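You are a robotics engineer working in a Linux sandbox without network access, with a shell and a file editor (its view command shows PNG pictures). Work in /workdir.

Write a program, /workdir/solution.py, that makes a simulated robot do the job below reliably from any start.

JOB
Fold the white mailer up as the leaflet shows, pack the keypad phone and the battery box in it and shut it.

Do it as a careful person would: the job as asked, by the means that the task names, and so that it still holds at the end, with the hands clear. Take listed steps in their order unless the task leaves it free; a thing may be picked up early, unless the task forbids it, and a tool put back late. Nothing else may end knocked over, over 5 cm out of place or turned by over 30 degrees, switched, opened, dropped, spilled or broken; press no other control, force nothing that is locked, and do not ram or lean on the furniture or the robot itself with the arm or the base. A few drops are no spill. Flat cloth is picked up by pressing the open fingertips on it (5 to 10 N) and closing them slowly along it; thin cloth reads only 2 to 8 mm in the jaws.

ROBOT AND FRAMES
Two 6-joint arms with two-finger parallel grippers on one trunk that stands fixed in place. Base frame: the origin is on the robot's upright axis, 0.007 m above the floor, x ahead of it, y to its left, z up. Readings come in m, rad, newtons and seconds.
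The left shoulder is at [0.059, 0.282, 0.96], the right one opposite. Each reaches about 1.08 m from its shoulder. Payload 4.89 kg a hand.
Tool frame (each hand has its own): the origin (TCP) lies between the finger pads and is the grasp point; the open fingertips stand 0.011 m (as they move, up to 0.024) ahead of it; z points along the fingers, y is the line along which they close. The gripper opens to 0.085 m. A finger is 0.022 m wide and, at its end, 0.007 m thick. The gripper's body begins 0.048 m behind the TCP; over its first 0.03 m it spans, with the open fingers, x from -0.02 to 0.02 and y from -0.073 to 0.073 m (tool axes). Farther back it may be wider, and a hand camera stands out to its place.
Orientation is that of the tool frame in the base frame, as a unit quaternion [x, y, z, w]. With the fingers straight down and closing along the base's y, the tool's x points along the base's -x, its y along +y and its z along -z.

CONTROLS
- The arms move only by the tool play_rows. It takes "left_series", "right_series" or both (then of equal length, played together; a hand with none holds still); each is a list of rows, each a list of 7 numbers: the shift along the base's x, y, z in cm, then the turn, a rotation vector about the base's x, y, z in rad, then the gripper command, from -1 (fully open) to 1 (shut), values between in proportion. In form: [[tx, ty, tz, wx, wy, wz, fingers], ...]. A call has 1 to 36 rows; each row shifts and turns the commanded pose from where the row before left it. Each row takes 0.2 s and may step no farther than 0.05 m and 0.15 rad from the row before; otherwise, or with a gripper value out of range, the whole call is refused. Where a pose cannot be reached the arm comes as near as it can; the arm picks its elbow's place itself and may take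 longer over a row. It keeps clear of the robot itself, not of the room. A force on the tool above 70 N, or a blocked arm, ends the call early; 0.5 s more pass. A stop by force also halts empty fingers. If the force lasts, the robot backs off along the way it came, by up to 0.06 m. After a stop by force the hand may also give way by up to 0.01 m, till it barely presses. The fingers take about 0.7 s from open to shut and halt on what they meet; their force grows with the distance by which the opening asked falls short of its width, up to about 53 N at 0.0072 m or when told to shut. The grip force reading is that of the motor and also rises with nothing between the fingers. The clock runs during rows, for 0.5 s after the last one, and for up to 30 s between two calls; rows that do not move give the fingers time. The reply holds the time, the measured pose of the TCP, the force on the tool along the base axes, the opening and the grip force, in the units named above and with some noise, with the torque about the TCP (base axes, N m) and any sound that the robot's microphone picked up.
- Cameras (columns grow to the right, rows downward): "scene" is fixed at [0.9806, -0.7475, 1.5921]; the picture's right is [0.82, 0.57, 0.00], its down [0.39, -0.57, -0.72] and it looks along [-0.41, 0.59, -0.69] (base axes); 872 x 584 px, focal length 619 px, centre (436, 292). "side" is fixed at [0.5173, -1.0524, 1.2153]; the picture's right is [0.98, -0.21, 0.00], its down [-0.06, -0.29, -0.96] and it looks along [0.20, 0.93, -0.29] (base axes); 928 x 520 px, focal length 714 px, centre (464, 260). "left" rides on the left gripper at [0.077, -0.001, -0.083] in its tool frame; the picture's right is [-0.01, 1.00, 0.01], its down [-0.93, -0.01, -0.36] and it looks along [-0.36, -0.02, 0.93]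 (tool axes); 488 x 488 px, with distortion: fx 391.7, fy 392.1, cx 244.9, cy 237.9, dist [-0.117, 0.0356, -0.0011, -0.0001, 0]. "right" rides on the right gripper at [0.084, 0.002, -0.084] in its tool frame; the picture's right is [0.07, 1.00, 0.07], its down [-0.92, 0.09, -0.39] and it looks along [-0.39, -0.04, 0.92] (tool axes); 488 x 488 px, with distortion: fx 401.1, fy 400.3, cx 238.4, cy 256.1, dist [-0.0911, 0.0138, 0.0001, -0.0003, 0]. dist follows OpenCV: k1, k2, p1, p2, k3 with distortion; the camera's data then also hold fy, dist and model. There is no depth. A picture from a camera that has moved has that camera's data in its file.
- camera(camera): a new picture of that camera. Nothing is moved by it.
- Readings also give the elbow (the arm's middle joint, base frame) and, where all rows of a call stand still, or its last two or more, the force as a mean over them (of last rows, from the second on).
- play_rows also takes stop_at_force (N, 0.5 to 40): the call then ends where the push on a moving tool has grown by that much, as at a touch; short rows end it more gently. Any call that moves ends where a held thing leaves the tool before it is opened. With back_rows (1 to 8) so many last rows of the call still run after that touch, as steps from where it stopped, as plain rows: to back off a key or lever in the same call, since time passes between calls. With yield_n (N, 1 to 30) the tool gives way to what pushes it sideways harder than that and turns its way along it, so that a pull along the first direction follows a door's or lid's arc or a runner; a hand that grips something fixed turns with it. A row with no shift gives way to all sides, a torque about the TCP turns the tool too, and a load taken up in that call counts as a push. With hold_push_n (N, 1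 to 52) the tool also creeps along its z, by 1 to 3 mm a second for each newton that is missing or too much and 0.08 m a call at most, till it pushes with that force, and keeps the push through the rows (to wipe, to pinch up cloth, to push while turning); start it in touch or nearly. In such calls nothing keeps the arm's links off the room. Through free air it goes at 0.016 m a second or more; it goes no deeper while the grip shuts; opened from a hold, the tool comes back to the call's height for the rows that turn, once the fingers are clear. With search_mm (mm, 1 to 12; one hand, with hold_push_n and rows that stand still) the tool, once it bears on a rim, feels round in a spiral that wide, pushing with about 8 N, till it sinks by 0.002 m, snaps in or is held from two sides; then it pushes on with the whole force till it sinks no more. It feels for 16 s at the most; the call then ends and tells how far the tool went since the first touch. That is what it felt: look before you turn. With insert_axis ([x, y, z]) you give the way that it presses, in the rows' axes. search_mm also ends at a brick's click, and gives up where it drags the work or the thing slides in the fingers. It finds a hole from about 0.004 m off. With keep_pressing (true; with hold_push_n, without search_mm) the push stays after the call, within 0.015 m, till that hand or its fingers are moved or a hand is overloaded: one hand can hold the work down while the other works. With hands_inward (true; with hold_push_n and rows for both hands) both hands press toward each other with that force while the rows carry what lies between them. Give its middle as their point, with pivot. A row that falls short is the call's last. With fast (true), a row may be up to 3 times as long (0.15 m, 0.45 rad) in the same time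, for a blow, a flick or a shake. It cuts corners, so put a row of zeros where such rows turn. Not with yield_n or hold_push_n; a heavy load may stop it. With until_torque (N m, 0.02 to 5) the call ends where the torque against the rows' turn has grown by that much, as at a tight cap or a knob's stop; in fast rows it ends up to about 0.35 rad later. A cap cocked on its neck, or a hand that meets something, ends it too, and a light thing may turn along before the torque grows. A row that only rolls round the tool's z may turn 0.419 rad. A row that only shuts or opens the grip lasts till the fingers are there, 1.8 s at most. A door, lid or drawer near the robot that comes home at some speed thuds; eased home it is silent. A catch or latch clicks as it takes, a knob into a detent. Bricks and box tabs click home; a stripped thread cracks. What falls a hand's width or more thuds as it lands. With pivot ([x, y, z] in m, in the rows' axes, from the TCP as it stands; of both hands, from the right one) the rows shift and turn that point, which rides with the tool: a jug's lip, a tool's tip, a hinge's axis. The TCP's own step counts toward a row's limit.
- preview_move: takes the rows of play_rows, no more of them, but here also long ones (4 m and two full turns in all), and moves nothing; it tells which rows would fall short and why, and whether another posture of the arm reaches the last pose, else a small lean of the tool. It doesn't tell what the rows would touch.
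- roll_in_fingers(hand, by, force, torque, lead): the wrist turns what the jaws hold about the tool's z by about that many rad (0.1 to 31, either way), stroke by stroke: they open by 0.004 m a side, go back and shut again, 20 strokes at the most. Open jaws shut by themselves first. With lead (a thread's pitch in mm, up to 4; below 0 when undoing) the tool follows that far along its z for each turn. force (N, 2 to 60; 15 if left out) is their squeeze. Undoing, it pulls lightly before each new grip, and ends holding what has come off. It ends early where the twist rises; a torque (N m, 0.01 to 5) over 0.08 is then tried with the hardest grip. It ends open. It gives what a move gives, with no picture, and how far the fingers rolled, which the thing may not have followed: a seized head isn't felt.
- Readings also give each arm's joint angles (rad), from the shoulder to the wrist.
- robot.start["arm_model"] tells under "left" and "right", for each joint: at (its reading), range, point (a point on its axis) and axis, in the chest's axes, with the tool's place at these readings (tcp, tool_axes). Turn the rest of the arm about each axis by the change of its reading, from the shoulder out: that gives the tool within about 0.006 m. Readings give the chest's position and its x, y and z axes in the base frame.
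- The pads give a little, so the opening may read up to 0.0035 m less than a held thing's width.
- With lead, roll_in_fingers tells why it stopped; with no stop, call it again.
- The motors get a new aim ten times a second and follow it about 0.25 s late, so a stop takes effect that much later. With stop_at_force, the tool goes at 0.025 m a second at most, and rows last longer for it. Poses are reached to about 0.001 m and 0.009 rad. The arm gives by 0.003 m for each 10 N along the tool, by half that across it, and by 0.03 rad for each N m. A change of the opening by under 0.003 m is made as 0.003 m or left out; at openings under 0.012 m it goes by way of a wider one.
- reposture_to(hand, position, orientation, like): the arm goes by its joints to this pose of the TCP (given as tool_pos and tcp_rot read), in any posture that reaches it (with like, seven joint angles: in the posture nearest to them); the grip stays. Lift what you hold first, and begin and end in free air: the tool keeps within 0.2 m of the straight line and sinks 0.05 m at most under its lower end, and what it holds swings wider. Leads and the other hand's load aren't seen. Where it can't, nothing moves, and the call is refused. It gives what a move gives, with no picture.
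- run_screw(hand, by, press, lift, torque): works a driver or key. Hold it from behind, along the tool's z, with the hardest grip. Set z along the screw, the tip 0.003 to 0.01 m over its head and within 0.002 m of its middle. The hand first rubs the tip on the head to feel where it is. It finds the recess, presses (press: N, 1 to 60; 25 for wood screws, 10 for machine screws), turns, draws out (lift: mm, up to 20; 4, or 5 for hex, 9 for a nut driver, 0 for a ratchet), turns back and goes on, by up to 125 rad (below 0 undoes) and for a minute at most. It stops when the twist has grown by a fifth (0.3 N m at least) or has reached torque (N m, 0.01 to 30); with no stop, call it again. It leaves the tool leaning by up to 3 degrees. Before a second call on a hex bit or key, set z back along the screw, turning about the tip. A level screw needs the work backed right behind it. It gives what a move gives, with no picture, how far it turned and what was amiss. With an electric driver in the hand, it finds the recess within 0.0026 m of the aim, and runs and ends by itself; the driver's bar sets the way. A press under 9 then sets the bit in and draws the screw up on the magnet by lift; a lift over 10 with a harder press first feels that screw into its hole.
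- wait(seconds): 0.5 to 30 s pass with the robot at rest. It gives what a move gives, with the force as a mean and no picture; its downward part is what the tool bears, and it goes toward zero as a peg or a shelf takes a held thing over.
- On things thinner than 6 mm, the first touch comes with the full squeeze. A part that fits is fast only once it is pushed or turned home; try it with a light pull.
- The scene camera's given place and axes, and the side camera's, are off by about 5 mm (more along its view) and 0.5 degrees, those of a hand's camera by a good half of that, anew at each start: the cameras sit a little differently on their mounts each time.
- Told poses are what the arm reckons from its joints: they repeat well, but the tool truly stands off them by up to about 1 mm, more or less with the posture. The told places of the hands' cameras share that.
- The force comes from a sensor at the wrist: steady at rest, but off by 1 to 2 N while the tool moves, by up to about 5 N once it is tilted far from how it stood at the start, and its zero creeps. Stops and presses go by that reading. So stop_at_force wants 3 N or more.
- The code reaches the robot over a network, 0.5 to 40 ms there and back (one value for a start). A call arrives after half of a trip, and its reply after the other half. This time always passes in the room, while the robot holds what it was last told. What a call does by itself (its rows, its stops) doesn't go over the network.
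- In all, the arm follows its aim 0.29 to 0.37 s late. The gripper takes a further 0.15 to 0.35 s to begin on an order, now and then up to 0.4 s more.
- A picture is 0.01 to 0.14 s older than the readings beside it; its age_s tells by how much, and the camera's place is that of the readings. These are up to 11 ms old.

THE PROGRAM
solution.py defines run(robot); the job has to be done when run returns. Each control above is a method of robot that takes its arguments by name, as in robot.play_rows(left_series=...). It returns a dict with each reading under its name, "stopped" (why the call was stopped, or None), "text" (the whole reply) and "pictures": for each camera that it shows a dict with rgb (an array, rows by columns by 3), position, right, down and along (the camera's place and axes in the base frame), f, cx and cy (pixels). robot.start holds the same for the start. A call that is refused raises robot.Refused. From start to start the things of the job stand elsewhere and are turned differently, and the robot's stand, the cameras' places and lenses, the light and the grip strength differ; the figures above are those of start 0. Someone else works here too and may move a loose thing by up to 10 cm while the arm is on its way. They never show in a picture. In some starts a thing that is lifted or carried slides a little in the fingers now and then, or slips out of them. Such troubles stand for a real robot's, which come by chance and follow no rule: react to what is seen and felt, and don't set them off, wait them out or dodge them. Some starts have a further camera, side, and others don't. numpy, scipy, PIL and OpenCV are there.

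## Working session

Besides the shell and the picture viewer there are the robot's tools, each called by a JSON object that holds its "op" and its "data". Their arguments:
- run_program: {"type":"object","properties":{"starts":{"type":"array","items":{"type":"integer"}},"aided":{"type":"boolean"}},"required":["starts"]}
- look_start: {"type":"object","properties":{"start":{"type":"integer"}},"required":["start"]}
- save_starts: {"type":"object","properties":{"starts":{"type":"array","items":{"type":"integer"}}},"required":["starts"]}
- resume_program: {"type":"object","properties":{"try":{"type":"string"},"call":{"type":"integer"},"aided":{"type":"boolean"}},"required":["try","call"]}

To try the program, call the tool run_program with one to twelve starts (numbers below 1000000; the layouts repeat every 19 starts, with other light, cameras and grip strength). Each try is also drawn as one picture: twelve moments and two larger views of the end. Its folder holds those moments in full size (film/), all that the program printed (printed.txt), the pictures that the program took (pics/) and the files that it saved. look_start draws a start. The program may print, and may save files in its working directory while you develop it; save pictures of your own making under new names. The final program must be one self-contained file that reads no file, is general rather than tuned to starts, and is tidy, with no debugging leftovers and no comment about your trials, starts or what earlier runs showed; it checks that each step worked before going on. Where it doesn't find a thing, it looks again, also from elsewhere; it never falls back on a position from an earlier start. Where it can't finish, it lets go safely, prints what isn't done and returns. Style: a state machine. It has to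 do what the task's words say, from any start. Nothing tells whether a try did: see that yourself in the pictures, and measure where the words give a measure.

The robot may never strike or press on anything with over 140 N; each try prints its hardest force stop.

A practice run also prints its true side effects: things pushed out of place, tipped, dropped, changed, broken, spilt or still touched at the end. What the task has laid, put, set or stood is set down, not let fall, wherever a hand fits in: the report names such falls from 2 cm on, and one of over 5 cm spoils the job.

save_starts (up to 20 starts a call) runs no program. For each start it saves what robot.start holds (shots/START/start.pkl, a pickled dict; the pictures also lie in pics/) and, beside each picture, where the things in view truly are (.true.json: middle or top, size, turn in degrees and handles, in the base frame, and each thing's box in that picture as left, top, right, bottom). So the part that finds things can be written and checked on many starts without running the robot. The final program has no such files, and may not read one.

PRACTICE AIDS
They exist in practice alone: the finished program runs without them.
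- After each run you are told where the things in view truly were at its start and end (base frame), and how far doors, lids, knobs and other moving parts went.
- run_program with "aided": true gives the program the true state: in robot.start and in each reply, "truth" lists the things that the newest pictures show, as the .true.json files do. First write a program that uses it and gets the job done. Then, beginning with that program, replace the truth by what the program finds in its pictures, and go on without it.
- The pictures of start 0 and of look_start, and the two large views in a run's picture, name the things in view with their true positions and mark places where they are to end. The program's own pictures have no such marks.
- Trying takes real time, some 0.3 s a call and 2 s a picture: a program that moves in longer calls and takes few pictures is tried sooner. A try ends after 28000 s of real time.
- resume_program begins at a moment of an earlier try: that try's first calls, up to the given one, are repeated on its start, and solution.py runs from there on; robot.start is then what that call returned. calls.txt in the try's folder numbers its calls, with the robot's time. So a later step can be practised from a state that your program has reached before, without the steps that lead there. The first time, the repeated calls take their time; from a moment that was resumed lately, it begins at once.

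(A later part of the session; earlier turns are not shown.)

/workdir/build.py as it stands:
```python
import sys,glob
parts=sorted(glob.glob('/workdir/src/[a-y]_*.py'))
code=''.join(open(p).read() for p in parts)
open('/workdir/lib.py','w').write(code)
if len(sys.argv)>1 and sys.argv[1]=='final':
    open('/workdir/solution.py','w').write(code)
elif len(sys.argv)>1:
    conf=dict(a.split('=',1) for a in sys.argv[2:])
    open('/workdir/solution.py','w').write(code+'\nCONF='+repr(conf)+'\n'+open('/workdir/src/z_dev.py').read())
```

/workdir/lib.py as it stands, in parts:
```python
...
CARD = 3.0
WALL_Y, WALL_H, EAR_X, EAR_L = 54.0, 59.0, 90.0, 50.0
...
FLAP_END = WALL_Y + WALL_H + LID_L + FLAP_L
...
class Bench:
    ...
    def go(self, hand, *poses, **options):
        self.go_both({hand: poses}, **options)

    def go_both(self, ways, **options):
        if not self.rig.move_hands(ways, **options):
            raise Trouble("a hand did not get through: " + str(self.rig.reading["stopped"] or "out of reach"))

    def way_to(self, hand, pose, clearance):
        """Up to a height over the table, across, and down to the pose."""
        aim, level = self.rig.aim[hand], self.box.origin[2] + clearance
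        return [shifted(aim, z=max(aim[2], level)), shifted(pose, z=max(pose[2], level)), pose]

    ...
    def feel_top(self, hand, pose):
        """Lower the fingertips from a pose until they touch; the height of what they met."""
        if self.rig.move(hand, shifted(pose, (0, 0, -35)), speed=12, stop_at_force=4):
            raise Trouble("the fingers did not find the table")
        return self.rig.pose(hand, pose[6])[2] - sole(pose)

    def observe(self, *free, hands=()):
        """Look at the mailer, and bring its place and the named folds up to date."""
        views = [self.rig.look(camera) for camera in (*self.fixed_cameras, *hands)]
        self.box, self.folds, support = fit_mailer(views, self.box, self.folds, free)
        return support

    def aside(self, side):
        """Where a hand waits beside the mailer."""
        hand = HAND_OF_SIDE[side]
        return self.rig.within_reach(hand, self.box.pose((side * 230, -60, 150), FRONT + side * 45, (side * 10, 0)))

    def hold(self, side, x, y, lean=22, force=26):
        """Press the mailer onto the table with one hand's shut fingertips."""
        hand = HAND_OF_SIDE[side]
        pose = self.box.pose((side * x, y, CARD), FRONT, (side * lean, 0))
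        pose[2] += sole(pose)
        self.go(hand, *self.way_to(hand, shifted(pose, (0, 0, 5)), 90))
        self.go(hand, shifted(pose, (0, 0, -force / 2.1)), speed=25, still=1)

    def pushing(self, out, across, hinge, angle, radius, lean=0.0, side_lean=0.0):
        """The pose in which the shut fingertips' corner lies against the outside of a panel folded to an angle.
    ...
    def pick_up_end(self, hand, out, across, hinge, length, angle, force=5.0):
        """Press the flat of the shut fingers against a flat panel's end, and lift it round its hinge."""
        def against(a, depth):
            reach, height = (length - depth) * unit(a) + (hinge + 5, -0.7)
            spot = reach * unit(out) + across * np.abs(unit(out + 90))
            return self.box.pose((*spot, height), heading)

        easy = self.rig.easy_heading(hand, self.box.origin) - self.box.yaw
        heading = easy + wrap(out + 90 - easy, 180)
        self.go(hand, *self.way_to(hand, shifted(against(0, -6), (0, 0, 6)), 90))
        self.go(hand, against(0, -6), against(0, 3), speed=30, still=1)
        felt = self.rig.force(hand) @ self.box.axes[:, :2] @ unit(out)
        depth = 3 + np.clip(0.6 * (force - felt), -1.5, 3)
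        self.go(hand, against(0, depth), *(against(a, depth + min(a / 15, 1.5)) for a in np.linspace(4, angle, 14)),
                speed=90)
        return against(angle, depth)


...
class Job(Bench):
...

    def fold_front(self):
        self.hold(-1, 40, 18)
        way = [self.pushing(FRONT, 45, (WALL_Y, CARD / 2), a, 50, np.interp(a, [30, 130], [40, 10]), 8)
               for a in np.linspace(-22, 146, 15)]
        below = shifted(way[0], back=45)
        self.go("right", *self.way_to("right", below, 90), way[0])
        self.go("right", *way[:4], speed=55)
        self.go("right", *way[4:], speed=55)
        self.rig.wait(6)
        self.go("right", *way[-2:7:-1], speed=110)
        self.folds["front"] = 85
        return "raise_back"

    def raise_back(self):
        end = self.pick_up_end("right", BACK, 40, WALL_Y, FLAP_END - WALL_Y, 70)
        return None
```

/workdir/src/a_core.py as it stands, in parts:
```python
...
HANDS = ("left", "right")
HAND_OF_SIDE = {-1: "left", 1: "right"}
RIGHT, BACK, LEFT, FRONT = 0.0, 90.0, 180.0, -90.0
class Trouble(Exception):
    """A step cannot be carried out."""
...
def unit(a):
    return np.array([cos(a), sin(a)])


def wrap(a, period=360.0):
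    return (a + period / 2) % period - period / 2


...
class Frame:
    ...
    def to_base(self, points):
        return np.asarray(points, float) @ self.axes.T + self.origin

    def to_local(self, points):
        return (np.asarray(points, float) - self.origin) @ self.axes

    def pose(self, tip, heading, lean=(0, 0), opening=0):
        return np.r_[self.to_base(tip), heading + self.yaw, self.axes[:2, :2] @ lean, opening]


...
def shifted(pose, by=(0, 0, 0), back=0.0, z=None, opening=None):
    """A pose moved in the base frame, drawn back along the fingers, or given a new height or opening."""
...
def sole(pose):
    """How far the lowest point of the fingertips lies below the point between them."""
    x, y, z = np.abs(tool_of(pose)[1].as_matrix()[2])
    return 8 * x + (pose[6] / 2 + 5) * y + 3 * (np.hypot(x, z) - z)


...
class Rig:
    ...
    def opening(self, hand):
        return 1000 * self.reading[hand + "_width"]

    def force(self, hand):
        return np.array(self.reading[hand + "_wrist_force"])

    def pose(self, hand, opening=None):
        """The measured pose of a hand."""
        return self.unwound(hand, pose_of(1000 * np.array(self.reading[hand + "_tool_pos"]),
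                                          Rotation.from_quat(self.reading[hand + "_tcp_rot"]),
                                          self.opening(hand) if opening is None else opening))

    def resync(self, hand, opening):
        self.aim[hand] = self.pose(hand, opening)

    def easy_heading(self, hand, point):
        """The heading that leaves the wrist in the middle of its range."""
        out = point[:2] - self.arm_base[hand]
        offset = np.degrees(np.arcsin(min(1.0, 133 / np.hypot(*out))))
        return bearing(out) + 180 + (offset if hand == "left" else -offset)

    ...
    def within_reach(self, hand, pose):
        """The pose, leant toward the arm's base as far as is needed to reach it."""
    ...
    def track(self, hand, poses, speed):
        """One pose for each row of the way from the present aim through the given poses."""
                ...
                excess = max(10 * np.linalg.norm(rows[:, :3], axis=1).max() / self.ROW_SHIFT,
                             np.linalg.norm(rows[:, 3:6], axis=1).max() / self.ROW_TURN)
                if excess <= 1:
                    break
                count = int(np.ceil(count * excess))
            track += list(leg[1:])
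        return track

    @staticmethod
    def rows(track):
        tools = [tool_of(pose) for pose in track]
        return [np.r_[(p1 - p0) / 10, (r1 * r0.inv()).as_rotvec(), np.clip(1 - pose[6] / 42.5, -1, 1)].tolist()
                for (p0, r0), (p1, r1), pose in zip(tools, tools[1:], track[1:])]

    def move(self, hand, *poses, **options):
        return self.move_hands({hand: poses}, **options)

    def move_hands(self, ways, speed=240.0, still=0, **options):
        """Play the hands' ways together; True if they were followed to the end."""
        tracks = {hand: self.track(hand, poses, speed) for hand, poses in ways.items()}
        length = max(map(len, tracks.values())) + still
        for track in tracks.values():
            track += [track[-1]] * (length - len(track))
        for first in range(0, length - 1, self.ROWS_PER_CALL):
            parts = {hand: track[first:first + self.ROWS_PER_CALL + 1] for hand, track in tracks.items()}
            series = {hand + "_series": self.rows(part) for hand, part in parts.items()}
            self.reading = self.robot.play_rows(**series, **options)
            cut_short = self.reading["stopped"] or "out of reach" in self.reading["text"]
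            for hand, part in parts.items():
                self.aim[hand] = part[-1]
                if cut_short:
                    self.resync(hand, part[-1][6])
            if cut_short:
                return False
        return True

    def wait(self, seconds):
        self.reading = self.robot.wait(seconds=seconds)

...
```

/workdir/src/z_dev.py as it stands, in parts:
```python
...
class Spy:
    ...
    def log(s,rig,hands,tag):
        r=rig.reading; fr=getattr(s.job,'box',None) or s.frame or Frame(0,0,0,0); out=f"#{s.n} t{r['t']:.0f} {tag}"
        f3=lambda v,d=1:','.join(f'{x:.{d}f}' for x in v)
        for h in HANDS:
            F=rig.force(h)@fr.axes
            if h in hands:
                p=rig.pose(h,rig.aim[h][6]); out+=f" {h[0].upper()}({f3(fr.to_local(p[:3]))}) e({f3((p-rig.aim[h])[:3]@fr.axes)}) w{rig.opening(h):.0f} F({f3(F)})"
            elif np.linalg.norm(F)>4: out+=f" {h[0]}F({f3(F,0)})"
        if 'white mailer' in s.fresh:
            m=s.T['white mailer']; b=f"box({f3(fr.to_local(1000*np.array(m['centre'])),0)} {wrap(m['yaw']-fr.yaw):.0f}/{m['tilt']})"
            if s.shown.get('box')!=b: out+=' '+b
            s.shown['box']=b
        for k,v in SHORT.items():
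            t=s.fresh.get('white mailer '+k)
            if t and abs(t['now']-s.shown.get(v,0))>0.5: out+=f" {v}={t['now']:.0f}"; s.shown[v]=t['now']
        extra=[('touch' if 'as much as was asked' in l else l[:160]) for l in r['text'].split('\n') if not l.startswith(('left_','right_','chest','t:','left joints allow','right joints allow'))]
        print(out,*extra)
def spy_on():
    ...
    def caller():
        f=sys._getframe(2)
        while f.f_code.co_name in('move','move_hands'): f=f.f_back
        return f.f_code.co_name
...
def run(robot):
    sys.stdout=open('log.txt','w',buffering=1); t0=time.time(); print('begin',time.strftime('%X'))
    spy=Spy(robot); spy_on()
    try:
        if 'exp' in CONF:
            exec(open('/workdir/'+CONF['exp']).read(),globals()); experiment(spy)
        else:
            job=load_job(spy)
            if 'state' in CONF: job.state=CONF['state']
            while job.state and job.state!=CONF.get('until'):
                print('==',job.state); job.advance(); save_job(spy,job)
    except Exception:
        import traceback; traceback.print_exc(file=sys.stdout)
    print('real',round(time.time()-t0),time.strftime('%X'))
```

```bash
cd /workdir && cat $(ls -d runs/*|tail -1)/log.txt; ls -la $(ls -d runs/*|tail -1)
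```

```text
begin 14:56:21
== survey
#3 t3 go_both L(126.8,143.3,363.6) e(0.2,0.1,0.9) w0 F(0.9,0.5,-0.2) R(-188.8,537.1,314.9) e(0.1,-0.6,-0.2) w0 F(0.5,1.0,1.0) box(8,1,5 0/0)
#5 t6 go_both L(540.9,122.3,315.0) e(-0.1,0.3,-0.1) w0 F(-0.8,0.4,0.7) R(19.6,207.3,362.5) e(1.1,-0.4,-0.2) w0 F(-0.4,0.3,1.3)
#7 t8 go_both R(-188.2,537.7,314.8) e(0.7,0.0,-0.3) w0 F(0.0,-0.1,1.4)
0.9803389830508474 0.4887136763292978 {'phone': array([ 767.9, -263.3,  745.8]), 'battery box': array([489.3, 267. , 745.8])}
== slide_blank
#10 t15 go_both L(152.3,79.8,12.7) e(0.3,-0.7,0.7) w0 F(0.1,0.8,-0.4) R(-151.6,-81.5,10.7) e(0.4,-1.0,-1.3) w0 F(0.4,0.8,1.8) box(-0,-1,4 0/0)
#11 t17 feel_top L(151.9,79.6,2.7) e(0.0,0.0,0.0) w0 F(0.3,0.2,0.5) touch
#12 t19 feel_top R(-152.1,-81.3,2.7) e(0.0,0.0,0.0) w0 F(-0.0,-0.1,1.8) touch
#13 t20 go_both L(145.9,68.2,2.6) e(1.8,2.1,0.4) w0 F(4.1,6.3,4.0) R(-145.9,-66.5,2.7) e(-1.8,-0.4,0.5) w0 F(-5.4,-3.2,2.4) box(0,-0,4 -1/0)
#14 t26 go_both L(-34.3,-57.7,3.0) e(0.4,-1.4,0.6) w0 F(-0.3,-2.1,-0.1) R(32.5,255.4,2.4) e(-0.4,2.0,0.0) w0 F(-1.1,4.0,5.0) box(-0,99,4 -127/0)
#15 t28 go_both L(-33.7,-64.1,73.0) e(0.3,0.3,0.3) w0 F(-0.2,0.2,-1.2) R(31.8,262.0,71.9) e(-0.4,0.7,-0.8) w0 F(0.5,-0.1,0.3) box(-1,98,4 -127/0)
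0.9297082228116711
#18 t34 go_both L(-151.4,81.1,12.4) e(0.6,0.6,0.4) w0 F(-0.0,-0.5,0.2) R(151.4,-82.4,12.2) e(-0.6,-1.9,0.2) w0 F(-0.1,0.9,1.1) box(1,1,4 -0/0)
#19 t35 feel_top L(-151.3,81.2,2.6) e(0.0,0.0,0.0) w0 F(-0.6,-0.4,-0.1) touch
#20 t37 feel_top R(151.5,-82.5,2.8) e(0.0,0.0,0.0) w0 F(-0.8,-0.7,1.8) touch
#21 t39 go_both L(-145.8,67.8,2.5) e(-1.7,1.7,0.4) w0 F(-6.2,5.7,5.1) R(145.5,-66.9,2.6) e(1.4,-0.8,0.3) w0 F(4.1,-3.9,1.5) box(0,2,4 -0/0)
#22 t42 go_both L(-126.7,112.6,2.6) e(-1.7,1.5,0.3) w0 F(-3.0,5.6,3.5) R(-56.1,-200.3,2.5) e(0.1,-1.9,0.0) w0 F(1.1,-5.9,2.0) box(-91,-43,4 -52/0)
#23 t44 go_both L(-124.9,118.8,72.5) e(-0.5,-0.3,-0.1) w0 F(-0.1,-0.2,-0.2) R(-57.3,-206.1,72.3) e(-0.4,0.2,-0.5) w0 F(-0.5,-0.7,0.8) box(-91,-42,4 -53/0)
0.8846153846153846
== measure
#26 t46 go_both R(212.0,-338.1,313.8) e(-1.1,-0.1,-0.6) w0 F(-0.5,0.4,0.5) box(-1,1,4 -0/0)
#27 t50 go_both L(-6.6,36.5,177.7) e(0.2,-0.9,-0.3) w0 F(-0.6,-0.5,-0.3)
#29 t55 go_both L(2.8,19.0,178.5) e(0.6,-1.2,0.5) w0 F(0.4,-0.3,0.4)
#31 t58 go_both L(-115.3,-32.1,242.6) e(0.6,-1.0,-0.2) w0 F(-1.2,-1.5,-0.4)
#33 t61 go_both L(-512.4,81.8,314.5) e(1.0,-2.0,0.1) w0 F(0.3,-1.0,-0.7)
#34 t64 go_both R(-10.4,28.2,178.4) e(-0.6,-0.2,0.4) w0 F(-0.8,-0.8,1.3)
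#36 t68 go_both R(7.8,26.1,178.1) e(-1.5,-0.2,0.1) w0 F(-0.5,-0.4,0.3)
#38 t71 go_both R(-15.0,-100.3,243.1) e(-1.0,-0.1,0.3) w0 F(-0.6,-0.2,1.6)
#40 t73 go_both R(211.3,-338.0,314.1) e(-1.7,-0.1,-0.3) w0 F(-0.5,0.3,0.6)
#43 t77 go_both L(-39.3,12.7,15.3) e(0.7,-2.3,0.3) w0 F(-0.0,-0.4,0.0)
#44 t79 feel_top L(-39.6,13.7,5.7) e(0.0,0.0,0.0) w0 F(0.1,0.2,0.2) touch
#45 t80 go_both L(-39.6,14.3,12.0) e(0.4,-0.7,-0.3) w0 F(0.3,-0.4,-1.0) box(-1,1,1 -0/0)
0.9122383252818036 [536.1 -65.8 748.5] -59.99596883767681 {'scene': array([-2.4, -2.2,  3. ,  0.3,  0. ,  0.1]), 'right': array([-0.8,  3.6, -0.3, -0.3,  0.1, -0.1]), 'left': array([-1.5,  4.6, -4. ,  0.2, -0.3,  0. ]), 'side': array([ 0.1,  1.6, -0.6,  0.1,  0.2,  0.3])}
== fold_front
#46 t82 go_both L(-40.1,18.1,9.4) e(-0.1,0.1,-0.5) w0 F(-1.5,-1.2,0.8) box(-1,0,1 -0/0)
#47 t84 go_both L(-39.9,18.1,3.0) e(0.1,0.1,10.5) w0 F(-6.9,-4.1,24.4) box(1,1,1 -0/0)
#48 t87 go_both lF(-4,-1,6) R(47.4,-117.0,-6.1) e(0.0,0.0,0.0) w0 F(-3.0,-1.4,4.2) box(0,2,3 1/2) F=-10 B=2 lfe=1 rfe=1 lo=1 ro=1 stops so far: 1, the hardest at 70 N stopped in row 12 (left hand): the force on the tool passed its limit at 70 N (the readings are from after the stop); the commanded pose is now the measured one
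Traceback (most recent call last):
  File "solution.py", line 951, in run
    print('==',job.state); job.advance(); save_job(spy,job)
                           ~~~~~~~~~~~^^
  File "solution.py", line 792, in advance
    self.state = getattr(self, self.state)()
                 ~~~~~~~~~~~~~~~~~~~~~~~~~^^
  File "solution.py", line 868, in fold_front
    self.go("right", *self.way_to("right", below, 90), way[0])
    ~~~~~~~^^^^^^^^^^^^^^^^^^^^^^^^^^^^^^^^^^^^^^^^^^^^^^^^^^^
  File "solution.py", line 702, in go
    self.go_both({hand: poses}, **options)
    ~~~~~~~~~~~~^^^^^^^^^^^^^^^^^^^^^^^^^^
  File "solution.py", line 706, in go_both
    raise Trouble("a hand did not get through: " + str(self.rig.reading["stopped"] or "out of reach"))
<run_path>.Trouble: a hand did not get through: stopped in row 12 (left hand): the force on the tool passed its limit at 70 N (the readings are from after the stop); the commanded pose is now the measured one
real 104 14:58:05
total 8348
drwxr-xr-x  4 agent agent    4096 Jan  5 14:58 .
drwxr-xr-x 17 agent agent    4096 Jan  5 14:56 ..
-rw-r--r--  1 agent agent     888 Jan  1  1970 calls.txt
drwxr-xr-x  2 agent agent    4096 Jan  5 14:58 film
-rw-r--r--  1 agent agent 1469812 Jan  1  1970 film.png
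-rw-r--r--  1 agent agent    4699 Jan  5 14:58 log.txt
drwxr-xr-x  2 agent agent    4096 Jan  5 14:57 pics
-rw-r--r--  1 agent agent       0 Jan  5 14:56 printed.txt
-rw-r--r--  1 agent agent 2329109 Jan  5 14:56 s009_slide_blank.pkl
-rw-r--r--  1 agent agent 2331705 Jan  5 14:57 s025_measure.pkl
-rw-r--r--  1 agent agent 2331549 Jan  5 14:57 s045_fold_front.pkl
-rw-r--r--  1 agent agent   45645 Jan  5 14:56 solution.py
```

View /workdir/runs/016_start15/film.png

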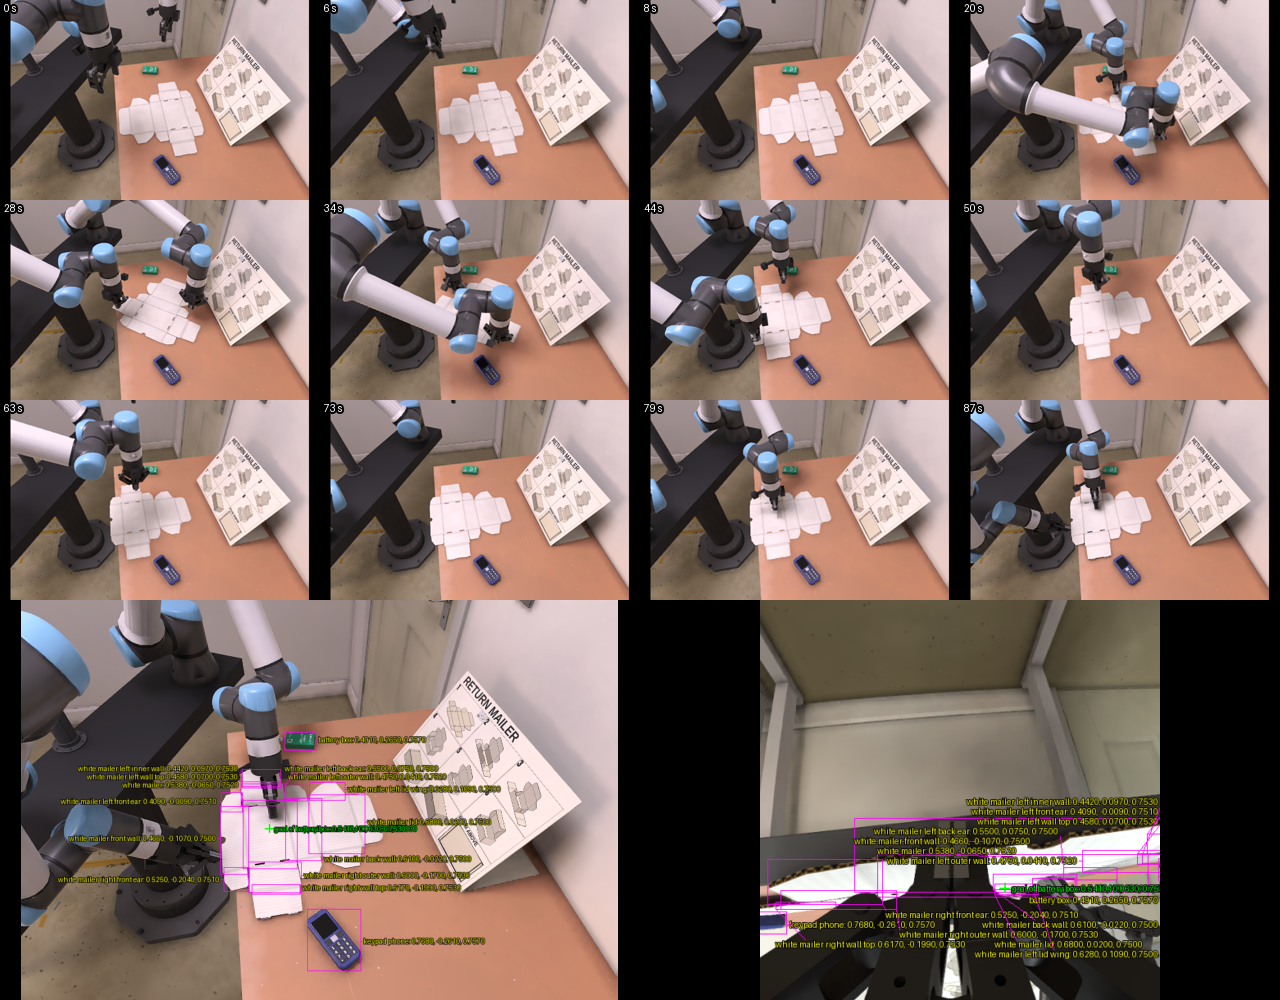

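```bash
cd /workdir && cat > ed.py <<'E'
def sub(f,a,b,n=1):
    p='/workdir/src/'+[x for x in __import__('os').listdir('/workdir/src') if x.startswith(f+'_')][0]
    s=open(p).read(); assert a in s,('missing',a[:60]); assert n!=1 or s.count(a)==1,('many',a[:60]); open(p,'w').write(s.replace(a,b))
def put(f,code):
    """replace (or append) the methods/functions given in code"""
    import re
    p='/workdir/src/'+[x for x in __import__('os').listdir('/workdir/src') if x.startswith(f+'_')][0]
    s=open(p).read(); code=code.strip('\n')+'\n'; ind=re.match(' *',code).group()
    for blk in re.split(r'\n+(?=%sdef )'%ind,code):
        blk=blk.rstrip('\n')+'\n'; name=re.match(r' *def (\w+)',blk).group(1)
        m=re.search(r'^%sdef %s\(.*\n(?:(?:%s .*)?\n)*'%(ind,name,ind),s,re.M)
        if m:
            old=m.group(); s=s[:m.start()]+blk+old[len(old.rstrip('\n'))+1:]+s[m.end():]
        else: s=s.rstrip('\n')+('\n\n' if ind else '\n\n\n')+blk
    open(p,'w').write(s)
E
cat > lg <<'E'
#!/bin/bash
for d in $(ls -d /workdir/runs/*|tail -${1:-1}); do echo $d $(cd $d; ls s*.pkl 2>/dev/null| sed 's/.pkl//'); grep -v '^  *[~^]*$' $d/log.txt; done
E
chmod +x lg
python3 - <<'E'
from ed import *
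sub('a','''                self.aim[hand] = part[-1]
                if cut_short:
                    self.resync(hand, part[-1][6])
''','''                self.aim[hand] = part[-1]
                if "on the row's line" in self.reading["text"]:
                    self.aim[hand] = self.nearest_on(part, self.pose(hand, part[-1][6]))
                elif cut_short:
                    self.resync(hand, part[-1][6])
''')
sub('a','''    def move(self''','''    @staticmethod
    def nearest_on(track, pose):
        fine = np.vstack([np.linspace(a, b, 30) for a, b in zip(track, track[1:])])
        return fine[np.linalg.norm(fine[:, :6] - pose[:6], axis=1).argmin()]

    def trim(self, hand):
        """In free air, let the reckoned aim drift toward where the hand is measured to be."""
        self.aim[hand] = 0.85 * self.aim[hand] + 0.15 * self.pose(hand, self.aim[hand][6])

    def move(self''')
put('f','''
    def go_both(self, ways, **options):
        if not self.rig.move_hands(ways, **options):
            raise Trouble("a hand did not get through: " + str(self.rig.reading["stopped"] or "out of reach"))
        for hand in ways:
            if self.rig.aim[hand][2] > self.box.origin[2] + 68 and np.linalg.norm(self.rig.force(hand)) < 2.5:
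                self.rig.trim(hand)
''')
sub('z',"('move','move_hands')","('move','move_hands','go','go_both','both')")
sub('z','''({f3(fr.to_local(p[:3]))}) e({f3((p-rig.aim[h])[:3]@fr.axes)}) w{rig.opening(h):.0f} F({f3(F)})"''','''({f3(fr.to_local(p[:3]),0)}) e({f3((p-rig.aim[h])[:3]@fr.axes,0)}) F({f3(F,0)})"+(f" w{rig.opening(h):.0f}" if rig.opening(h)>1 else '')''')
sub('z',"print(out,*extra)","print(out.replace('-0,','0,').replace('-0)','0)'),*extra)")
sub('z',"traceback.print_exc(file=sys.stdout)","print(' < '.join(f'{f.name}:{f.lineno}' for f in traceback.extract_tb(sys.exc_info()[2])[::-1]),repr(sys.exc_info()[1])[:300])")
put('g','''
    def fold_front(self):
        self.hold(-1, 40, 18)
        way = [self.pushing(FRONT, 45, (WALL_Y, CARD / 2), a, 50, np.interp(a, [30, 130], [40, 10]), 8)
               for a in np.linspace(-22, 146, 15)]
        self.go("right", *self.way_to("right", shifted(way[0], self.box.axes @ (0, -20, 0)), 90), way[0])
        self.go("right", *way[:4], speed=55)
        self.go("right", *way[4:], speed=55)
        self.rig.wait(6)
        self.go("right", *way[-2:6:-1], speed=110)
        self.folds["front"] = 85
        return "raise_back"

    def raise_back(self):
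        length = FLAP_END - WALL_Y
        way = self.pick_up_end("right", BACK, 40, WALL_Y, length, 70)
        self.go("right", *(shifted(pose, self.box.axes @ (0, 12, 0)) for pose in way[:-7:-1]))
        return "fold_back"

    def fold_back(self):
        self.let_go(-1)
        self.hold(-1, 175, 0)
        def at(a, r):
            return self.pushing(BACK, -10, (WALL_Y, CARD / 2), a, r, 10)
        self.go("right", shifted(self.rig.aim["right"], self.box.axes @ (0, 40, 0)), at(25, 235), at(25, 222))
        self.go("right", at(40, 212), at(55, 205), *(at(a, 200) for a in range(65, 136, 10)), speed=130)
        self.go("right", at(138, 150), at(141, 100), at(143, 52), at(146, 50), speed=110)
        self.rig.wait(6)
        self.go("right", at(140, 52), at(135, 200), *(at(a, 200) for a in range(125, 60, -10)), speed=150)
        return "ears"
''')
sub('f','''        self.go(hand, against(0, depth), *(against(a, depth + min(a / 15, 1.5)) for a in np.linspace(4, angle, 14)),
                speed=90)
        return against(angle, depth)''','''        way = [against(a, depth + min(a / 15, 1.5)) for a in np.linspace(0, angle, 15)]
        self.go(hand, *way, speed=90)
        return way''')
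put('f','''
    def let_go(self, side):
        hand = HAND_OF_SIDE[side]
        self.go(hand, shifted(self.rig.aim[hand], (0, 0, 22)), speed=50)
''')
E
python3 build.py dev load=016_start15:45 until=ears
```

```text
(no output)
```

{"op": "resume_program", "data": {"try": "016_start15", "call": 45, "aided": true}}

```text
start 15: the program ran to its end; ended at 122 s after 15 calls; force stops 0; side effects: mailer left inner is still touched; picture: runs/017_start15/film.png
truly, at the start (base frame, m): white mailer middle [0.719, 0.017, 0.75], turned 120.0 degrees; keypad phone middle [0.768, -0.261, 0.757], turned 57.0 degrees; white mailer inside top [0.715, 0.015, 0.751], turned 120.0 degrees; battery box middle [0.491, 0.265, 0.757], turned -75.0 degrees; white mailer right inner wall middle [0.625, 0.18, 0.75], turned to 0.0 degrees (shut 90.0, open 0.0); white mailer right wall top middle [0.641, 0.152, 0.75], turned to 0.0 degrees (shut 90.0, open 0.0); white mailer right outer wall middle [0.658, 0.124, 0.75], turned to -0.0 degrees (shut 90.0, open 0.0); white mailer right front ear middle [0.734, 0.157, 0.75], turned to -0.0 degrees (shut 90.0, open 0.0); white mailer right back ear middle [0.591, 0.075, 0.75], turned to 0.0 degrees (shut 90.0, open 0.0); white mailer tuck flap middle [0.507, -0.104, 0.75], turned to -0.0 degrees (shut 90.0, open 0.0); white mailer left lid wing middle [0.626, -0.155, 0.75], turned to 0.0 degrees (shut 90.0, open 0.0); white mailer lid middle [0.575, -0.065, 0.75], turned to -0.0 degrees (shut 90.0, open 0.0); white mailer right lid wing middle [0.523, 0.025, 0.75], turned to 0.0 degrees (shut 90.0, open 0.0); white mailer left back ear middle [0.704, -0.122, 0.75], turned to 0.0 degrees (shut 90.0, open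 0.0); white mailer back wall middle [0.646, -0.024, 0.75], turned to -0.0 degrees (shut 90.0, open 0.0); white mailer front wall middle [0.791, 0.058, 0.75], turned to 0.0 degrees (shut 90.0, open 0.0)
truly, at the end (base frame, m): white mailer middle [0.537, -0.066, 0.75], turned -59.0 degrees; keypad phone middle [0.768, -0.261, 0.757], turned 57.0 degrees; white mailer inside top [0.54, -0.064, 0.752], turned -59.0 degrees; battery box middle [0.491, 0.265, 0.757], turned -75.0 degrees; white mailer left inner wall middle [0.44, 0.095, 0.75], turned to 0.3 degrees (shut 90.0, open 0.0); white mailer left wall top middle [0.457, 0.068, 0.75], turned to -0.2 degrees (shut 90.0, open 0.0); white mailer left outer wall middle [0.474, 0.04, 0.75], turned to -0.0 degrees (shut 90.0, open 0.0); white mailer left front ear middle [0.428, 0.001, 0.778], turned to -0.8 degrees (shut 90.0, open 0.0); white mailer left back ear middle [0.549, 0.074, 0.75], turned to 0.2 degrees (shut 90.0, open 0.0); white mailer tuck flap middle [0.746, 0.06, 0.75], turned to -0.0 degrees (shut 90.0, open 0.0); white mailer lid middle [0.679, 0.02, 0.75], turned to 0.0 degrees (shut 90.0, open 0.0); white mailer left lid wing middle [0.626, 0.109, 0.75], turned to 0.1 degrees (shut 90.0, open 0.0); white mailer right lid wing middle [0.733, -0.069, 0.75], turned to 0.2 degrees (shut 90.0, open 0.0); white mailer front wall middle [0.487, -0.096, 0.779], turned to 81.4 degrees (shut 90.0, open 0.0); leaflet middle [0.961, 0.157, 0.881], turned -57.0 degrees; white mailer back wall middle [0.609, -0.023, 0.75], turned to -0.0 degrees (shut 90.0, open 0.0)
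truly, parts that move: white mailer right inner wall turns from 90 (shut) to 0 (open) degrees: 0 at the start, 0 to 0 on the way, 0 at the end; white mailer right wall top turns from 90 (shut) to 0 (open) degrees: 0 at the start, 0 to 0 on the way, 0 at the end; white mailer right outer wall turns from 90 (shut) to 0 (open) degrees: -0 at the start, -0 to 0.4 on the way, 0.1 at the end; white mailer right front ear turns from 90 (shut) to 0 (open) degrees: -0 at the start, -9.5 to 0.1 on the way, -0.8 at the end; white mailer right back ear turns from 90 (shut) to 0 (open) degrees: 0 at the start, 0 to 0.5 on the way, 0.4 at the end; white mailer tuck flap turns from 90 (shut) to 0 (open) degrees: -0 at the start, -0 to -0 on the way, -0 at the end; white mailer left lid wing turns from 90 (shut) to 0 (open) degrees: 0 at the start, 0 to 0.1 on the way, 0.1 at the end; white mailer lid turns from 90 (shut) to 0 (open) degrees: -0 at the start, -0 to 0.1 on the way, 0 at the end
```

```bash
cd /workdir && ./lg
```

```text
/workdir/runs/017_start15 s052_raise_back s056_fold_back
begin 15:01:06
== fold_front
#46 t82 hold L(-40,18,10) e(0,0,0) F(-2,-1,0) box(-1,0,1 -0/0)
#47 t84 hold L(-40,18,3) e(0,0,11) F(-6,-4,25) box(1,1,1 -0/0)
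#48 t87 fold_front lF(-7,-4,25) R(43,-103,-28) e(-2,0,1) F(-1,-1,3)
#49 t88 fold_front lF(-6,-3,24) R(44,-108,2) e(-1,0,0) F(-1,-2,3) F=20
#50 t91 fold_front lF(-3,0,23) R(44,-24,33) e(-1,-2,4) F(-2,-6,6) box(1,4,1 2/0) F=139 lfe=-7 rfe=-7
#51 t98 wait lF(-4,0,24) rF(-2,-4,6) F=139 lfe=-10 rfe=-10
#52 t100 fold_front lF(-4,-1,24) R(44,-87,39) e(-1,0,2) F(-2,-1,2) F=82 lfe=-1 rfe=-1
== raise_back
#53 t104 pick_up_end lF(-4,-1,24) R(39,282,6) e(-1,0,1) F(-1,-1,0)
#54 t105 pick_up_end lF(-7,-4,24) R(40,275,2) e(0,2,3) F(1,3,6) box(1,1,1 1/0)
#55 t112 pick_up_end lF(-6,-4,23) R(39,131,199) e(-1,0,1) F(-1,0,0)
#56 t114 raise_back lF(-6,-5,24) R(39,220,150) e(-1,-1,1) F(0,-1,0)
== fold_back
#57 t115 let_go L(-40,18,14) e(0,0,0) F(-1,-1,0)
#58 t117 hold L(-175,0,10) e(0,0,0) F(-1,-1,1)
#59 t119 hold L(-175,0,3) e(0,0,10) F(-6,-6,29)
#60 t122 fold_back lF(-6,-6,28) R(-9,274,94) e(0,0,0) F(0,0,0) right hand out of reach, approached as far as the arm can: row 12 (row 12: joint 3 at its end (1 is at the shoulder); short by 0.003 m and 0.052 rad)
go_both:717 < go:713 < fold_back:904 < advance:810 < run:982 Trouble('a hand did not get through: out of reach')
real 58 15:02:04
```

```bash
cd /workdir && python3 - <<'E'
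from ed import *
put('f','''
    def hold(self, side, x, y, lean=22, force=30):
        """Press the mailer onto the table with one hand's shut fingertips."""
        hand = HAND_OF_SIDE[side]
        pose = self.rig.within_reach(hand, self.box.pose((side * x, y, CARD), FRONT, (side * lean, 0)))
        pose[2] += sole(pose)
        self.go(hand, *self.way_to(hand, shifted(pose, (0, 0, 5)), 90), still=2)
        unloaded = self.rig.force(hand)
        self.go(hand, shifted(pose, (0, 0, -force / 2.1)), speed=35, still=2)
        self.go(hand, shifted(self.rig.aim[hand], (0.6, 0.6, 0) * (self.rig.force(hand) - unloaded)))

    def pick_up_end(self, hand, out, across, hinge, length, angle, force=5.0):
        """Press the flat of the shut fingers against a flat panel's end, and lift it round its hinge."""
        def against(a, depth):
            reach, height = (length - depth) * unit(a) + (hinge + 5, top)
            return self.box.pose((*(reach * unit(out) + across * np.abs(unit(out + 90))), height), heading)

        easy = self.rig.easy_heading(hand, self.box.origin) - self.box.yaw
        heading, top = easy + wrap(out + 90 - easy, 180), 6.0
        self.go(hand, *self.way_to(hand, against(0, -7), 90))
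        top = self.feel_top(hand, against(0, -7)) - self.box.origin[2] - 0.7
        unloaded = self.rig.force(hand)
        self.go(hand, against(0, -7), against(0, 3), speed=30, still=2)
        felt = (self.rig.force(hand) - unloaded) @ self.box.axes[:, :2] @ unit(out)
        depth = 3 + np.clip(0.6 * (force - felt), -1.5, 3)
        way = [against(a, depth + min(a / 15, 1.5)) for a in np.linspace(0, angle, 15)]
        self.go(hand, *way[:3], speed=60)
        self.go(hand, *way[3:], speed=110)
        return way

    def nearer_side(self, point):
        return min((-1, 1), key=lambda side: np.linalg.norm(point[:2] - self.rig.arm_base[HAND_OF_SIDE[side]]))
''')
put('g','''
    def fold_front(self):
        side = self.nearer_side(self.box.to_base((0, FLAP_END, 0)))
        hand = HAND_OF_SIDE[side]
        self.go(hand, *self.way_to(hand, self.aside(side), 90))
        self.hold(-side, 40, 18)
        way = [self.pushing(FRONT, side * 45, (WALL_Y, CARD / 2), a, 50, np.interp(a, [30, 130], [40, 10]), side * 8)
               for a in np.linspace(-22, 151, 15)]
        self.go(hand, *self.way_to(hand, shifted(way[0], self.box.axes @ (0, -20, 0)), 90), way[0])
        self.go(hand, *way, speed=60)
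        self.rig.wait(6)
        self.go(hand, *way[-2:6:-1], speed=110)
        self.folds["front"] = 85
        print(self.observe("front"), self.folds["front"])
        return "raise_back"

    def raise_back(self):
        side = self.nearer_side(self.box.to_base((0, FLAP_END, 0)))
        hand = HAND_OF_SIDE[side]
        way = self.pick_up_end(hand, BACK, side * 40, WALL_Y, FLAP_END - WALL_Y, 70)
        self.go(hand, *(shifted(pose, self.box.axes @ (0, 12, 0)) for pose in way[:-9:-1]))
        return "fold_back"

    def fold_back(self):
        side = self.nearer_side(self.box.to_base((0, FLAP_END, 0)))
        hand = HAND_OF_SIDE[side]
        self.let_go(-side)
        self.hold(-side, 175, 0)
        def at(a, r):
            return self.rig.within_reach(hand, self.pushing(BACK, -side * 10, (WALL_Y, CARD / 2), a, r, 10))
        self.go(hand, shifted(self.rig.aim[hand], self.box.axes @ (0, 25, 0)), at(25, 230), at(25, 222))
        self.go(hand, at(40, 212), at(55, 205), *(at(a, 200) for a in range(65, 136, 10)), speed=130)
        self.go(hand, at(138, 150), at(141, 100), at(144, 52), at(150, 50), speed=110)
        self.rig.wait(6)
        self.go(hand, at(140, 52), at(135, 200), *(at(a, 200) for a in range(125, 60, -10)), speed=150)
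        return "ears"
''')
E
python3 build.py dev load=016_start15:45 until=ears
```

```text
(no output)
```

{"op": "resume_program", "data": {"try": "016_start15", "call": 45, "aided": true}}

```text
start 15: the program ran to its end; ended at 147 s after 25 calls; force stops 0; side effects: mailer right inner is still touched; picture: runs/018_start15/film.png
truly, at the start (base frame, m): white mailer middle [0.719, 0.017, 0.75], turned 120.0 degrees; keypad phone middle [0.768, -0.261, 0.757], turned 57.0 degrees; white mailer inside top [0.715, 0.015, 0.751], turned 120.0 degrees; battery box middle [0.491, 0.265, 0.757], turned -75.0 degrees; white mailer right inner wall middle [0.625, 0.18, 0.75], turned to 0.0 degrees (shut 90.0, open 0.0); white mailer right wall top middle [0.641, 0.152, 0.75], turned to 0.0 degrees (shut 90.0, open 0.0); white mailer right outer wall middle [0.658, 0.124, 0.75], turned to -0.0 degrees (shut 90.0, open 0.0); white mailer right front ear middle [0.734, 0.157, 0.75], turned to -0.0 degrees (shut 90.0, open 0.0); white mailer right back ear middle [0.591, 0.075, 0.75], turned to 0.0 degrees (shut 90.0, open 0.0); white mailer tuck flap middle [0.507, -0.104, 0.75], turned to -0.0 degrees (shut 90.0, open 0.0); white mailer left lid wing middle [0.626, -0.155, 0.75], turned to 0.0 degrees (shut 90.0, open 0.0); white mailer lid middle [0.575, -0.065, 0.75], turned to -0.0 degrees (shut 90.0, open 0.0); white mailer right lid wing middle [0.523, 0.025, 0.75], turned to 0.0 degrees (shut 90.0, open 0.0); white mailer left back ear middle [0.704, -0.122, 0.75], turned to 0.0 degrees (shut 90.0, open 0.0); white mailer back wall middle [0.646, -0.024, 0.75], turned to -0.0 degrees (shut 90.0, open 0.0); white mailer front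 wall middle [0.791, 0.058, 0.75], turned to 0.0 degrees (shut 90.0, open 0.0)
truly, at the end (base frame, m): white mailer middle [0.532, -0.069, 0.75], turned -59.0 degrees; keypad phone middle [0.768, -0.261, 0.757], turned 57.0 degrees; white mailer inside top [0.536, -0.067, 0.752], turned -59.0 degrees; battery box middle [0.491, 0.265, 0.757], turned -75.0 degrees; white mailer right inner wall middle [0.628, -0.231, 0.75], turned to 0.0 degrees (shut 90.0, open 0.0); white mailer right wall top middle [0.612, -0.203, 0.75], turned to -0.0 degrees (shut 90.0, open 0.0); white mailer right outer wall middle [0.595, -0.175, 0.75], turned to -0.0 degrees (shut 90.0, open 0.0); white mailer right front ear middle [0.537, -0.198, 0.778], turned to -11.7 degrees (shut 90.0, open 0.0); white mailer right back ear middle [0.661, -0.125, 0.75], turned to 0.4 degrees (shut 90.0, open 0.0); white mailer right lid wing middle [0.728, -0.074, 0.751], turned to 0.2 degrees (shut 90.0, open 0.0); white mailer front wall middle [0.484, -0.098, 0.779], turned to 85.2 degrees (shut 90.0, open 0.0); white mailer lid middle [0.675, 0.015, 0.751], turned to 0.6 degrees (shut 90.0, open 0.0); white mailer back wall middle [0.604, -0.026, 0.75], turned to -0.0 degrees (shut 90.0, open 0.0); white mailer tuck flap middle [0.742, 0.055, 0.752], turned to 0.8 degrees (shut 90.0, open 0.0); white mailer left lid wing middle [0.623, 0.105, 0.751], turned to 0.1 degrees (shut 90.0, open 0.0); white mailer left back ear middle [0.545, 0.071, 0.75], turned to 0.2 degrees (shut 90.0, open 0.0)
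truly, parts that move: white mailer right inner wall turns from 90 (shut) to 0 (open) degrees: 0 at the start, 0 to 0 on the way, 0 at the end; white mailer right wall top turns from 90 (shut) to 0 (open) degrees: 0 at the start, 0 to 0 on the way, -0 at the end; white mailer right outer wall turns from 90 (shut) to 0 (open) degrees: -0 at the start, -0 to 0.4 on the way, -0 at the end; white mailer right front ear turns from 90 (shut) to 0 (open) degrees: -0 at the start, -27 to 0.1 on the way, -11.7 at the end; white mailer right back ear turns from 90 (shut) to 0 (open) degrees: 0 at the start, 0 to 0.5 on the way, 0.4 at the end; white mailer tuck flap turns from 90 (shut) to 0 (open) degrees: -0 at the start, -0 to 1.3 on the way, 0.8 at the end; white mailer left lid wing turns from 90 (shut) to 0 (open) degrees: 0 at the start, 0 to 0.1 on the way, 0.1 at the end; white mailer lid turns from 90 (shut) to 0 (open) degrees: -0 at the start, -0 to 5 on the way, 0.6 at the end
```

```bash
cd /workdir && ./lg
```

```text
/workdir/runs/018_start15 s055_raise_back s061_fold_back s070_ears
begin 15:02:50
== fold_front
#46 t82 fold_front L(-230,-61,149) e(0,-1,-1) F(-1,0,0) box(-1,0,1 -0/0)
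#47 t86 hold R(38,18,10) e(-2,0,0) F(-1,1,0)
#48 t88 hold R(39,18,3) e(-1,0,12) F(-4,-8,30)
#49 t89 hold R(39,18,3) e(0,5,12) F(0,7,29)
#50 t92 fold_front L(-45,-103,-29) e(0,0,0) F(-3,-2,-2) rF(0,7,28)
#51 t95 fold_front L(-45,-25,30) e(0,-5,5) F(-4,-14,8) rF(0,8,27) F=143 lfe=-16 rfe=-16
#52 t102 wait lF(-2,-10,4) rF(0,8,28) box(0,1,1 -0/0) F=146 lfe=-27 rfe=-27
#53 t104 fold_front L(-46,-86,38) e(-1,0,0) F(-2,-1,-2) rF(0,7,28) F=85 lfe=-12 rfe=-12
0.7506666666666667 83.81777725919524
== raise_back
#56 t108 pick_up_end L(-40,283,6) e(0,0,0) F(0,0,-1) rF(0,7,28) box(-1,0,1 0/0)
#57 t110 feel_top L(-41,282,0) e(-1,-1,0) F(1,0,0) rF(-2,-1,4) box(0,0,1 0/0) touch
#58 t111 pick_up_end L(-41,274,0) e(-1,1,1) F(0,3,0) rF(-1,-2,4) box(0,-2,1 0/0)
#59 t113 pick_up_end L(-40,268,36) e(0,0,-1) F(0,1,-1) box(1,-4,1 0/0) B=5 L=5 T=1
#60 t116 pick_up_end L(-40,131,198) e(0,0,0) F(0,0,0) box(1,-5,1 1/0) B=-0 L=1
#61 t118 raise_back L(-41,244,120) e(-1,0,0) F(0,-1,0) rF(-1,-2,4)
== fold_back
#62 t120 let_go R(39,17,24) e(0,5,12) F(-1,0,0)
#63 t122 hold R(175,5,21) e(0,5,12) F(-1,0,0)
#64 t124 hold R(175,5,4) e(0,5,13) F(-1,1,6)
#65 t125 hold R(175,5,4) e(0,5,13) F(-1,0,6)
#66 t128 fold_back L(9,264,87) e(-1,0,0) F(0,0,0) rF(-1,1,6)
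#67 t133 fold_back L(10,-77,141) e(0,0,0) F(1,1,0) rF(-1,1,6)
#68 t136 fold_back L(9,21,26) e(-1,0,0) F(1,-1,0) rF(-1,0,6)
#69 t142 wait rF(-1,1,6)
#70 t147 fold_back L(10,150,176) e(0,0,-1) F(1,0,0) rF(-1,0,6)
real 89 15:04:19
```

```bash
cd /workdir && python3 - <<'E'
from ed import *
sub('f','(0.6, 0.6, 0) *','(0.28, 0.28, 0) *')
sub('f','''        heading, top = easy + wrap(out + 90 - easy, 180), 6.0
        self.go(hand, *self.way_to(hand, against(0, -7), 90))
        top = self.feel_top(hand, against(0, -7)) - self.box.origin[2] - 0.7
        unloaded = self.rig.force(hand)
''','''        heading, top = easy + wrap(out + 90 - easy, 180), -2.5
        self.go(hand, *self.way_to(hand, shifted(against(0, -7), (0, 0, 8)), 90), still=2)
        unloaded = self.rig.force(hand)
        self.go(hand, against(0, -7), speed=30)
        top = self.rig.pose(hand, 0)[2] - self.box.origin[2] - 0.4
''')
sub('f','np.clip(0.6 * (force','np.clip(0.45 * (force')
sub('g','-22, 151, 15','-22, 148, 15')
sub('a','''            if cut_short:
                return False''','''            if cut_short:
                for hand in set(HANDS) - set(ways):
                    if self.reading["stopped"]:
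                        self.resync(hand, self.aim[hand][6])
                return False''')
E
python3 build.py dev load=016_start15:45 until=ears
```

```text
(no output)
```

{"op": "resume_program", "data": {"try": "016_start15", "call": 45, "aided": true}}

```text
start 15: the program ran to its end; ended at 148 s after 25 calls; force stops 0; side effects: mailer right inner is still touched; picture: runs/019_start15/film.png
truly, at the start (base frame, m): white mailer middle [0.719, 0.017, 0.75], turned 120.0 degrees; keypad phone middle [0.768, -0.261, 0.757], turned 57.0 degrees; white mailer inside top [0.715, 0.015, 0.751], turned 120.0 degrees; battery box middle [0.491, 0.265, 0.757], turned -75.0 degrees; white mailer right inner wall middle [0.625, 0.18, 0.75], turned to 0.0 degrees (shut 90.0, open 0.0); white mailer right wall top middle [0.641, 0.152, 0.75], turned to 0.0 degrees (shut 90.0, open 0.0); white mailer right outer wall middle [0.658, 0.124, 0.75], turned to -0.0 degrees (shut 90.0, open 0.0); white mailer right front ear middle [0.734, 0.157, 0.75], turned to -0.0 degrees (shut 90.0, open 0.0); white mailer right back ear middle [0.591, 0.075, 0.75], turned to 0.0 degrees (shut 90.0, open 0.0); white mailer tuck flap middle [0.507, -0.104, 0.75], turned to -0.0 degrees (shut 90.0, open 0.0); white mailer left lid wing middle [0.626, -0.155, 0.75], turned to 0.0 degrees (shut 90.0, open 0.0); white mailer lid middle [0.575, -0.065, 0.75], turned to -0.0 degrees (shut 90.0, open 0.0); white mailer right lid wing middle [0.523, 0.025, 0.75], turned to 0.0 degrees (shut 90.0, open 0.0); white mailer left back ear middle [0.704, -0.122, 0.75], turned to 0.0 degrees (shut 90.0, open 0.0); white mailer back wall middle [0.646, -0.024, 0.75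], turned to -0.0 degrees (shut 90.0, open 0.0); white mailer front wall middle [0.791, 0.058, 0.75], turned to 0.0 degrees (shut 90.0, open 0.0)
truly, at the end (base frame, m): white mailer middle [0.536, -0.065, 0.75], turned -60.0 degrees; keypad phone middle [0.768, -0.261, 0.757], turned 57.0 degrees; white mailer inside top [0.54, -0.063, 0.752], turned -60.0 degrees; battery box middle [0.491, 0.265, 0.757], turned -75.0 degrees; white mailer right inner wall middle [0.629, -0.229, 0.75], turned to 0.4 degrees (shut 90.0, open 0.0); white mailer right wall top middle [0.613, -0.201, 0.75], turned to -0.2 degrees (shut 90.0, open 0.0); white mailer right outer wall middle [0.597, -0.172, 0.75], turned to -0.1 degrees (shut 90.0, open 0.0); white mailer right front ear middle [0.542, -0.193, 0.778], turned to -0.8 degrees (shut 90.0, open 0.0); white mailer right back ear middle [0.664, -0.123, 0.751], turned to 0.4 degrees (shut 90.0, open 0.0); white mailer right lid wing middle [0.732, -0.073, 0.752], turned to 0.5 degrees (shut 90.0, open 0.0); white mailer front wall middle [0.486, -0.094, 0.779], turned to 82.9 degrees (shut 90.0, open 0.0); white mailer lid middle [0.68, 0.017, 0.752], turned to 0.1 degrees (shut 90.0, open 0.0); white mailer back wall middle [0.609, -0.024, 0.751], turned to 1.0 degrees (shut 90.0, open 0.0); white mailer tuck flap middle [0.748, 0.055, 0.754], turned to 0.2 degrees (shut 90.0, open 0.0); white mailer left lid wing middle [0.629, 0.107, 0.752], turned to 0.4 degrees (shut 90.0, open 0.0); white mailer left back ear middle [0.551, 0.074, 0.751], turned to 0.2 degrees (shut 90.0, open 0.0)
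truly, parts that move: white mailer right inner wall turns from 90 (shut) to 0 (open) degrees: 0 at the start, 0 to 0.4 on the way, 0.4 at the end; white mailer right wall top turns from 90 (shut) to 0 (open) degrees: 0 at the start, -0.2 to 0 on the way, -0.2 at the end; white mailer right outer wall turns from 90 (shut) to 0 (open) degrees: -0 at the start, -0.1 to 0.4 on the way, -0.1 at the end; white mailer right front ear turns from 90 (shut) to 0 (open) degrees: -0 at the start, -14.6 to 0.1 on the way, -0.8 at the end; white mailer right back ear turns from 90 (shut) to 0 (open) degrees: 0 at the start, 0 to 0.5 on the way, 0.4 at the end; white mailer tuck flap turns from 90 (shut) to 0 (open) degrees: -0 at the start, -0 to 2 on the way, 0.2 at the end; white mailer left lid wing turns from 90 (shut) to 0 (open) degrees: 0 at the start, 0 to 0.4 on the way, 0.4 at the end; white mailer lid turns from 90 (shut) to 0 (open) degrees: -0 at the start, -0 to 6 on the way, 0.1 at the end
```

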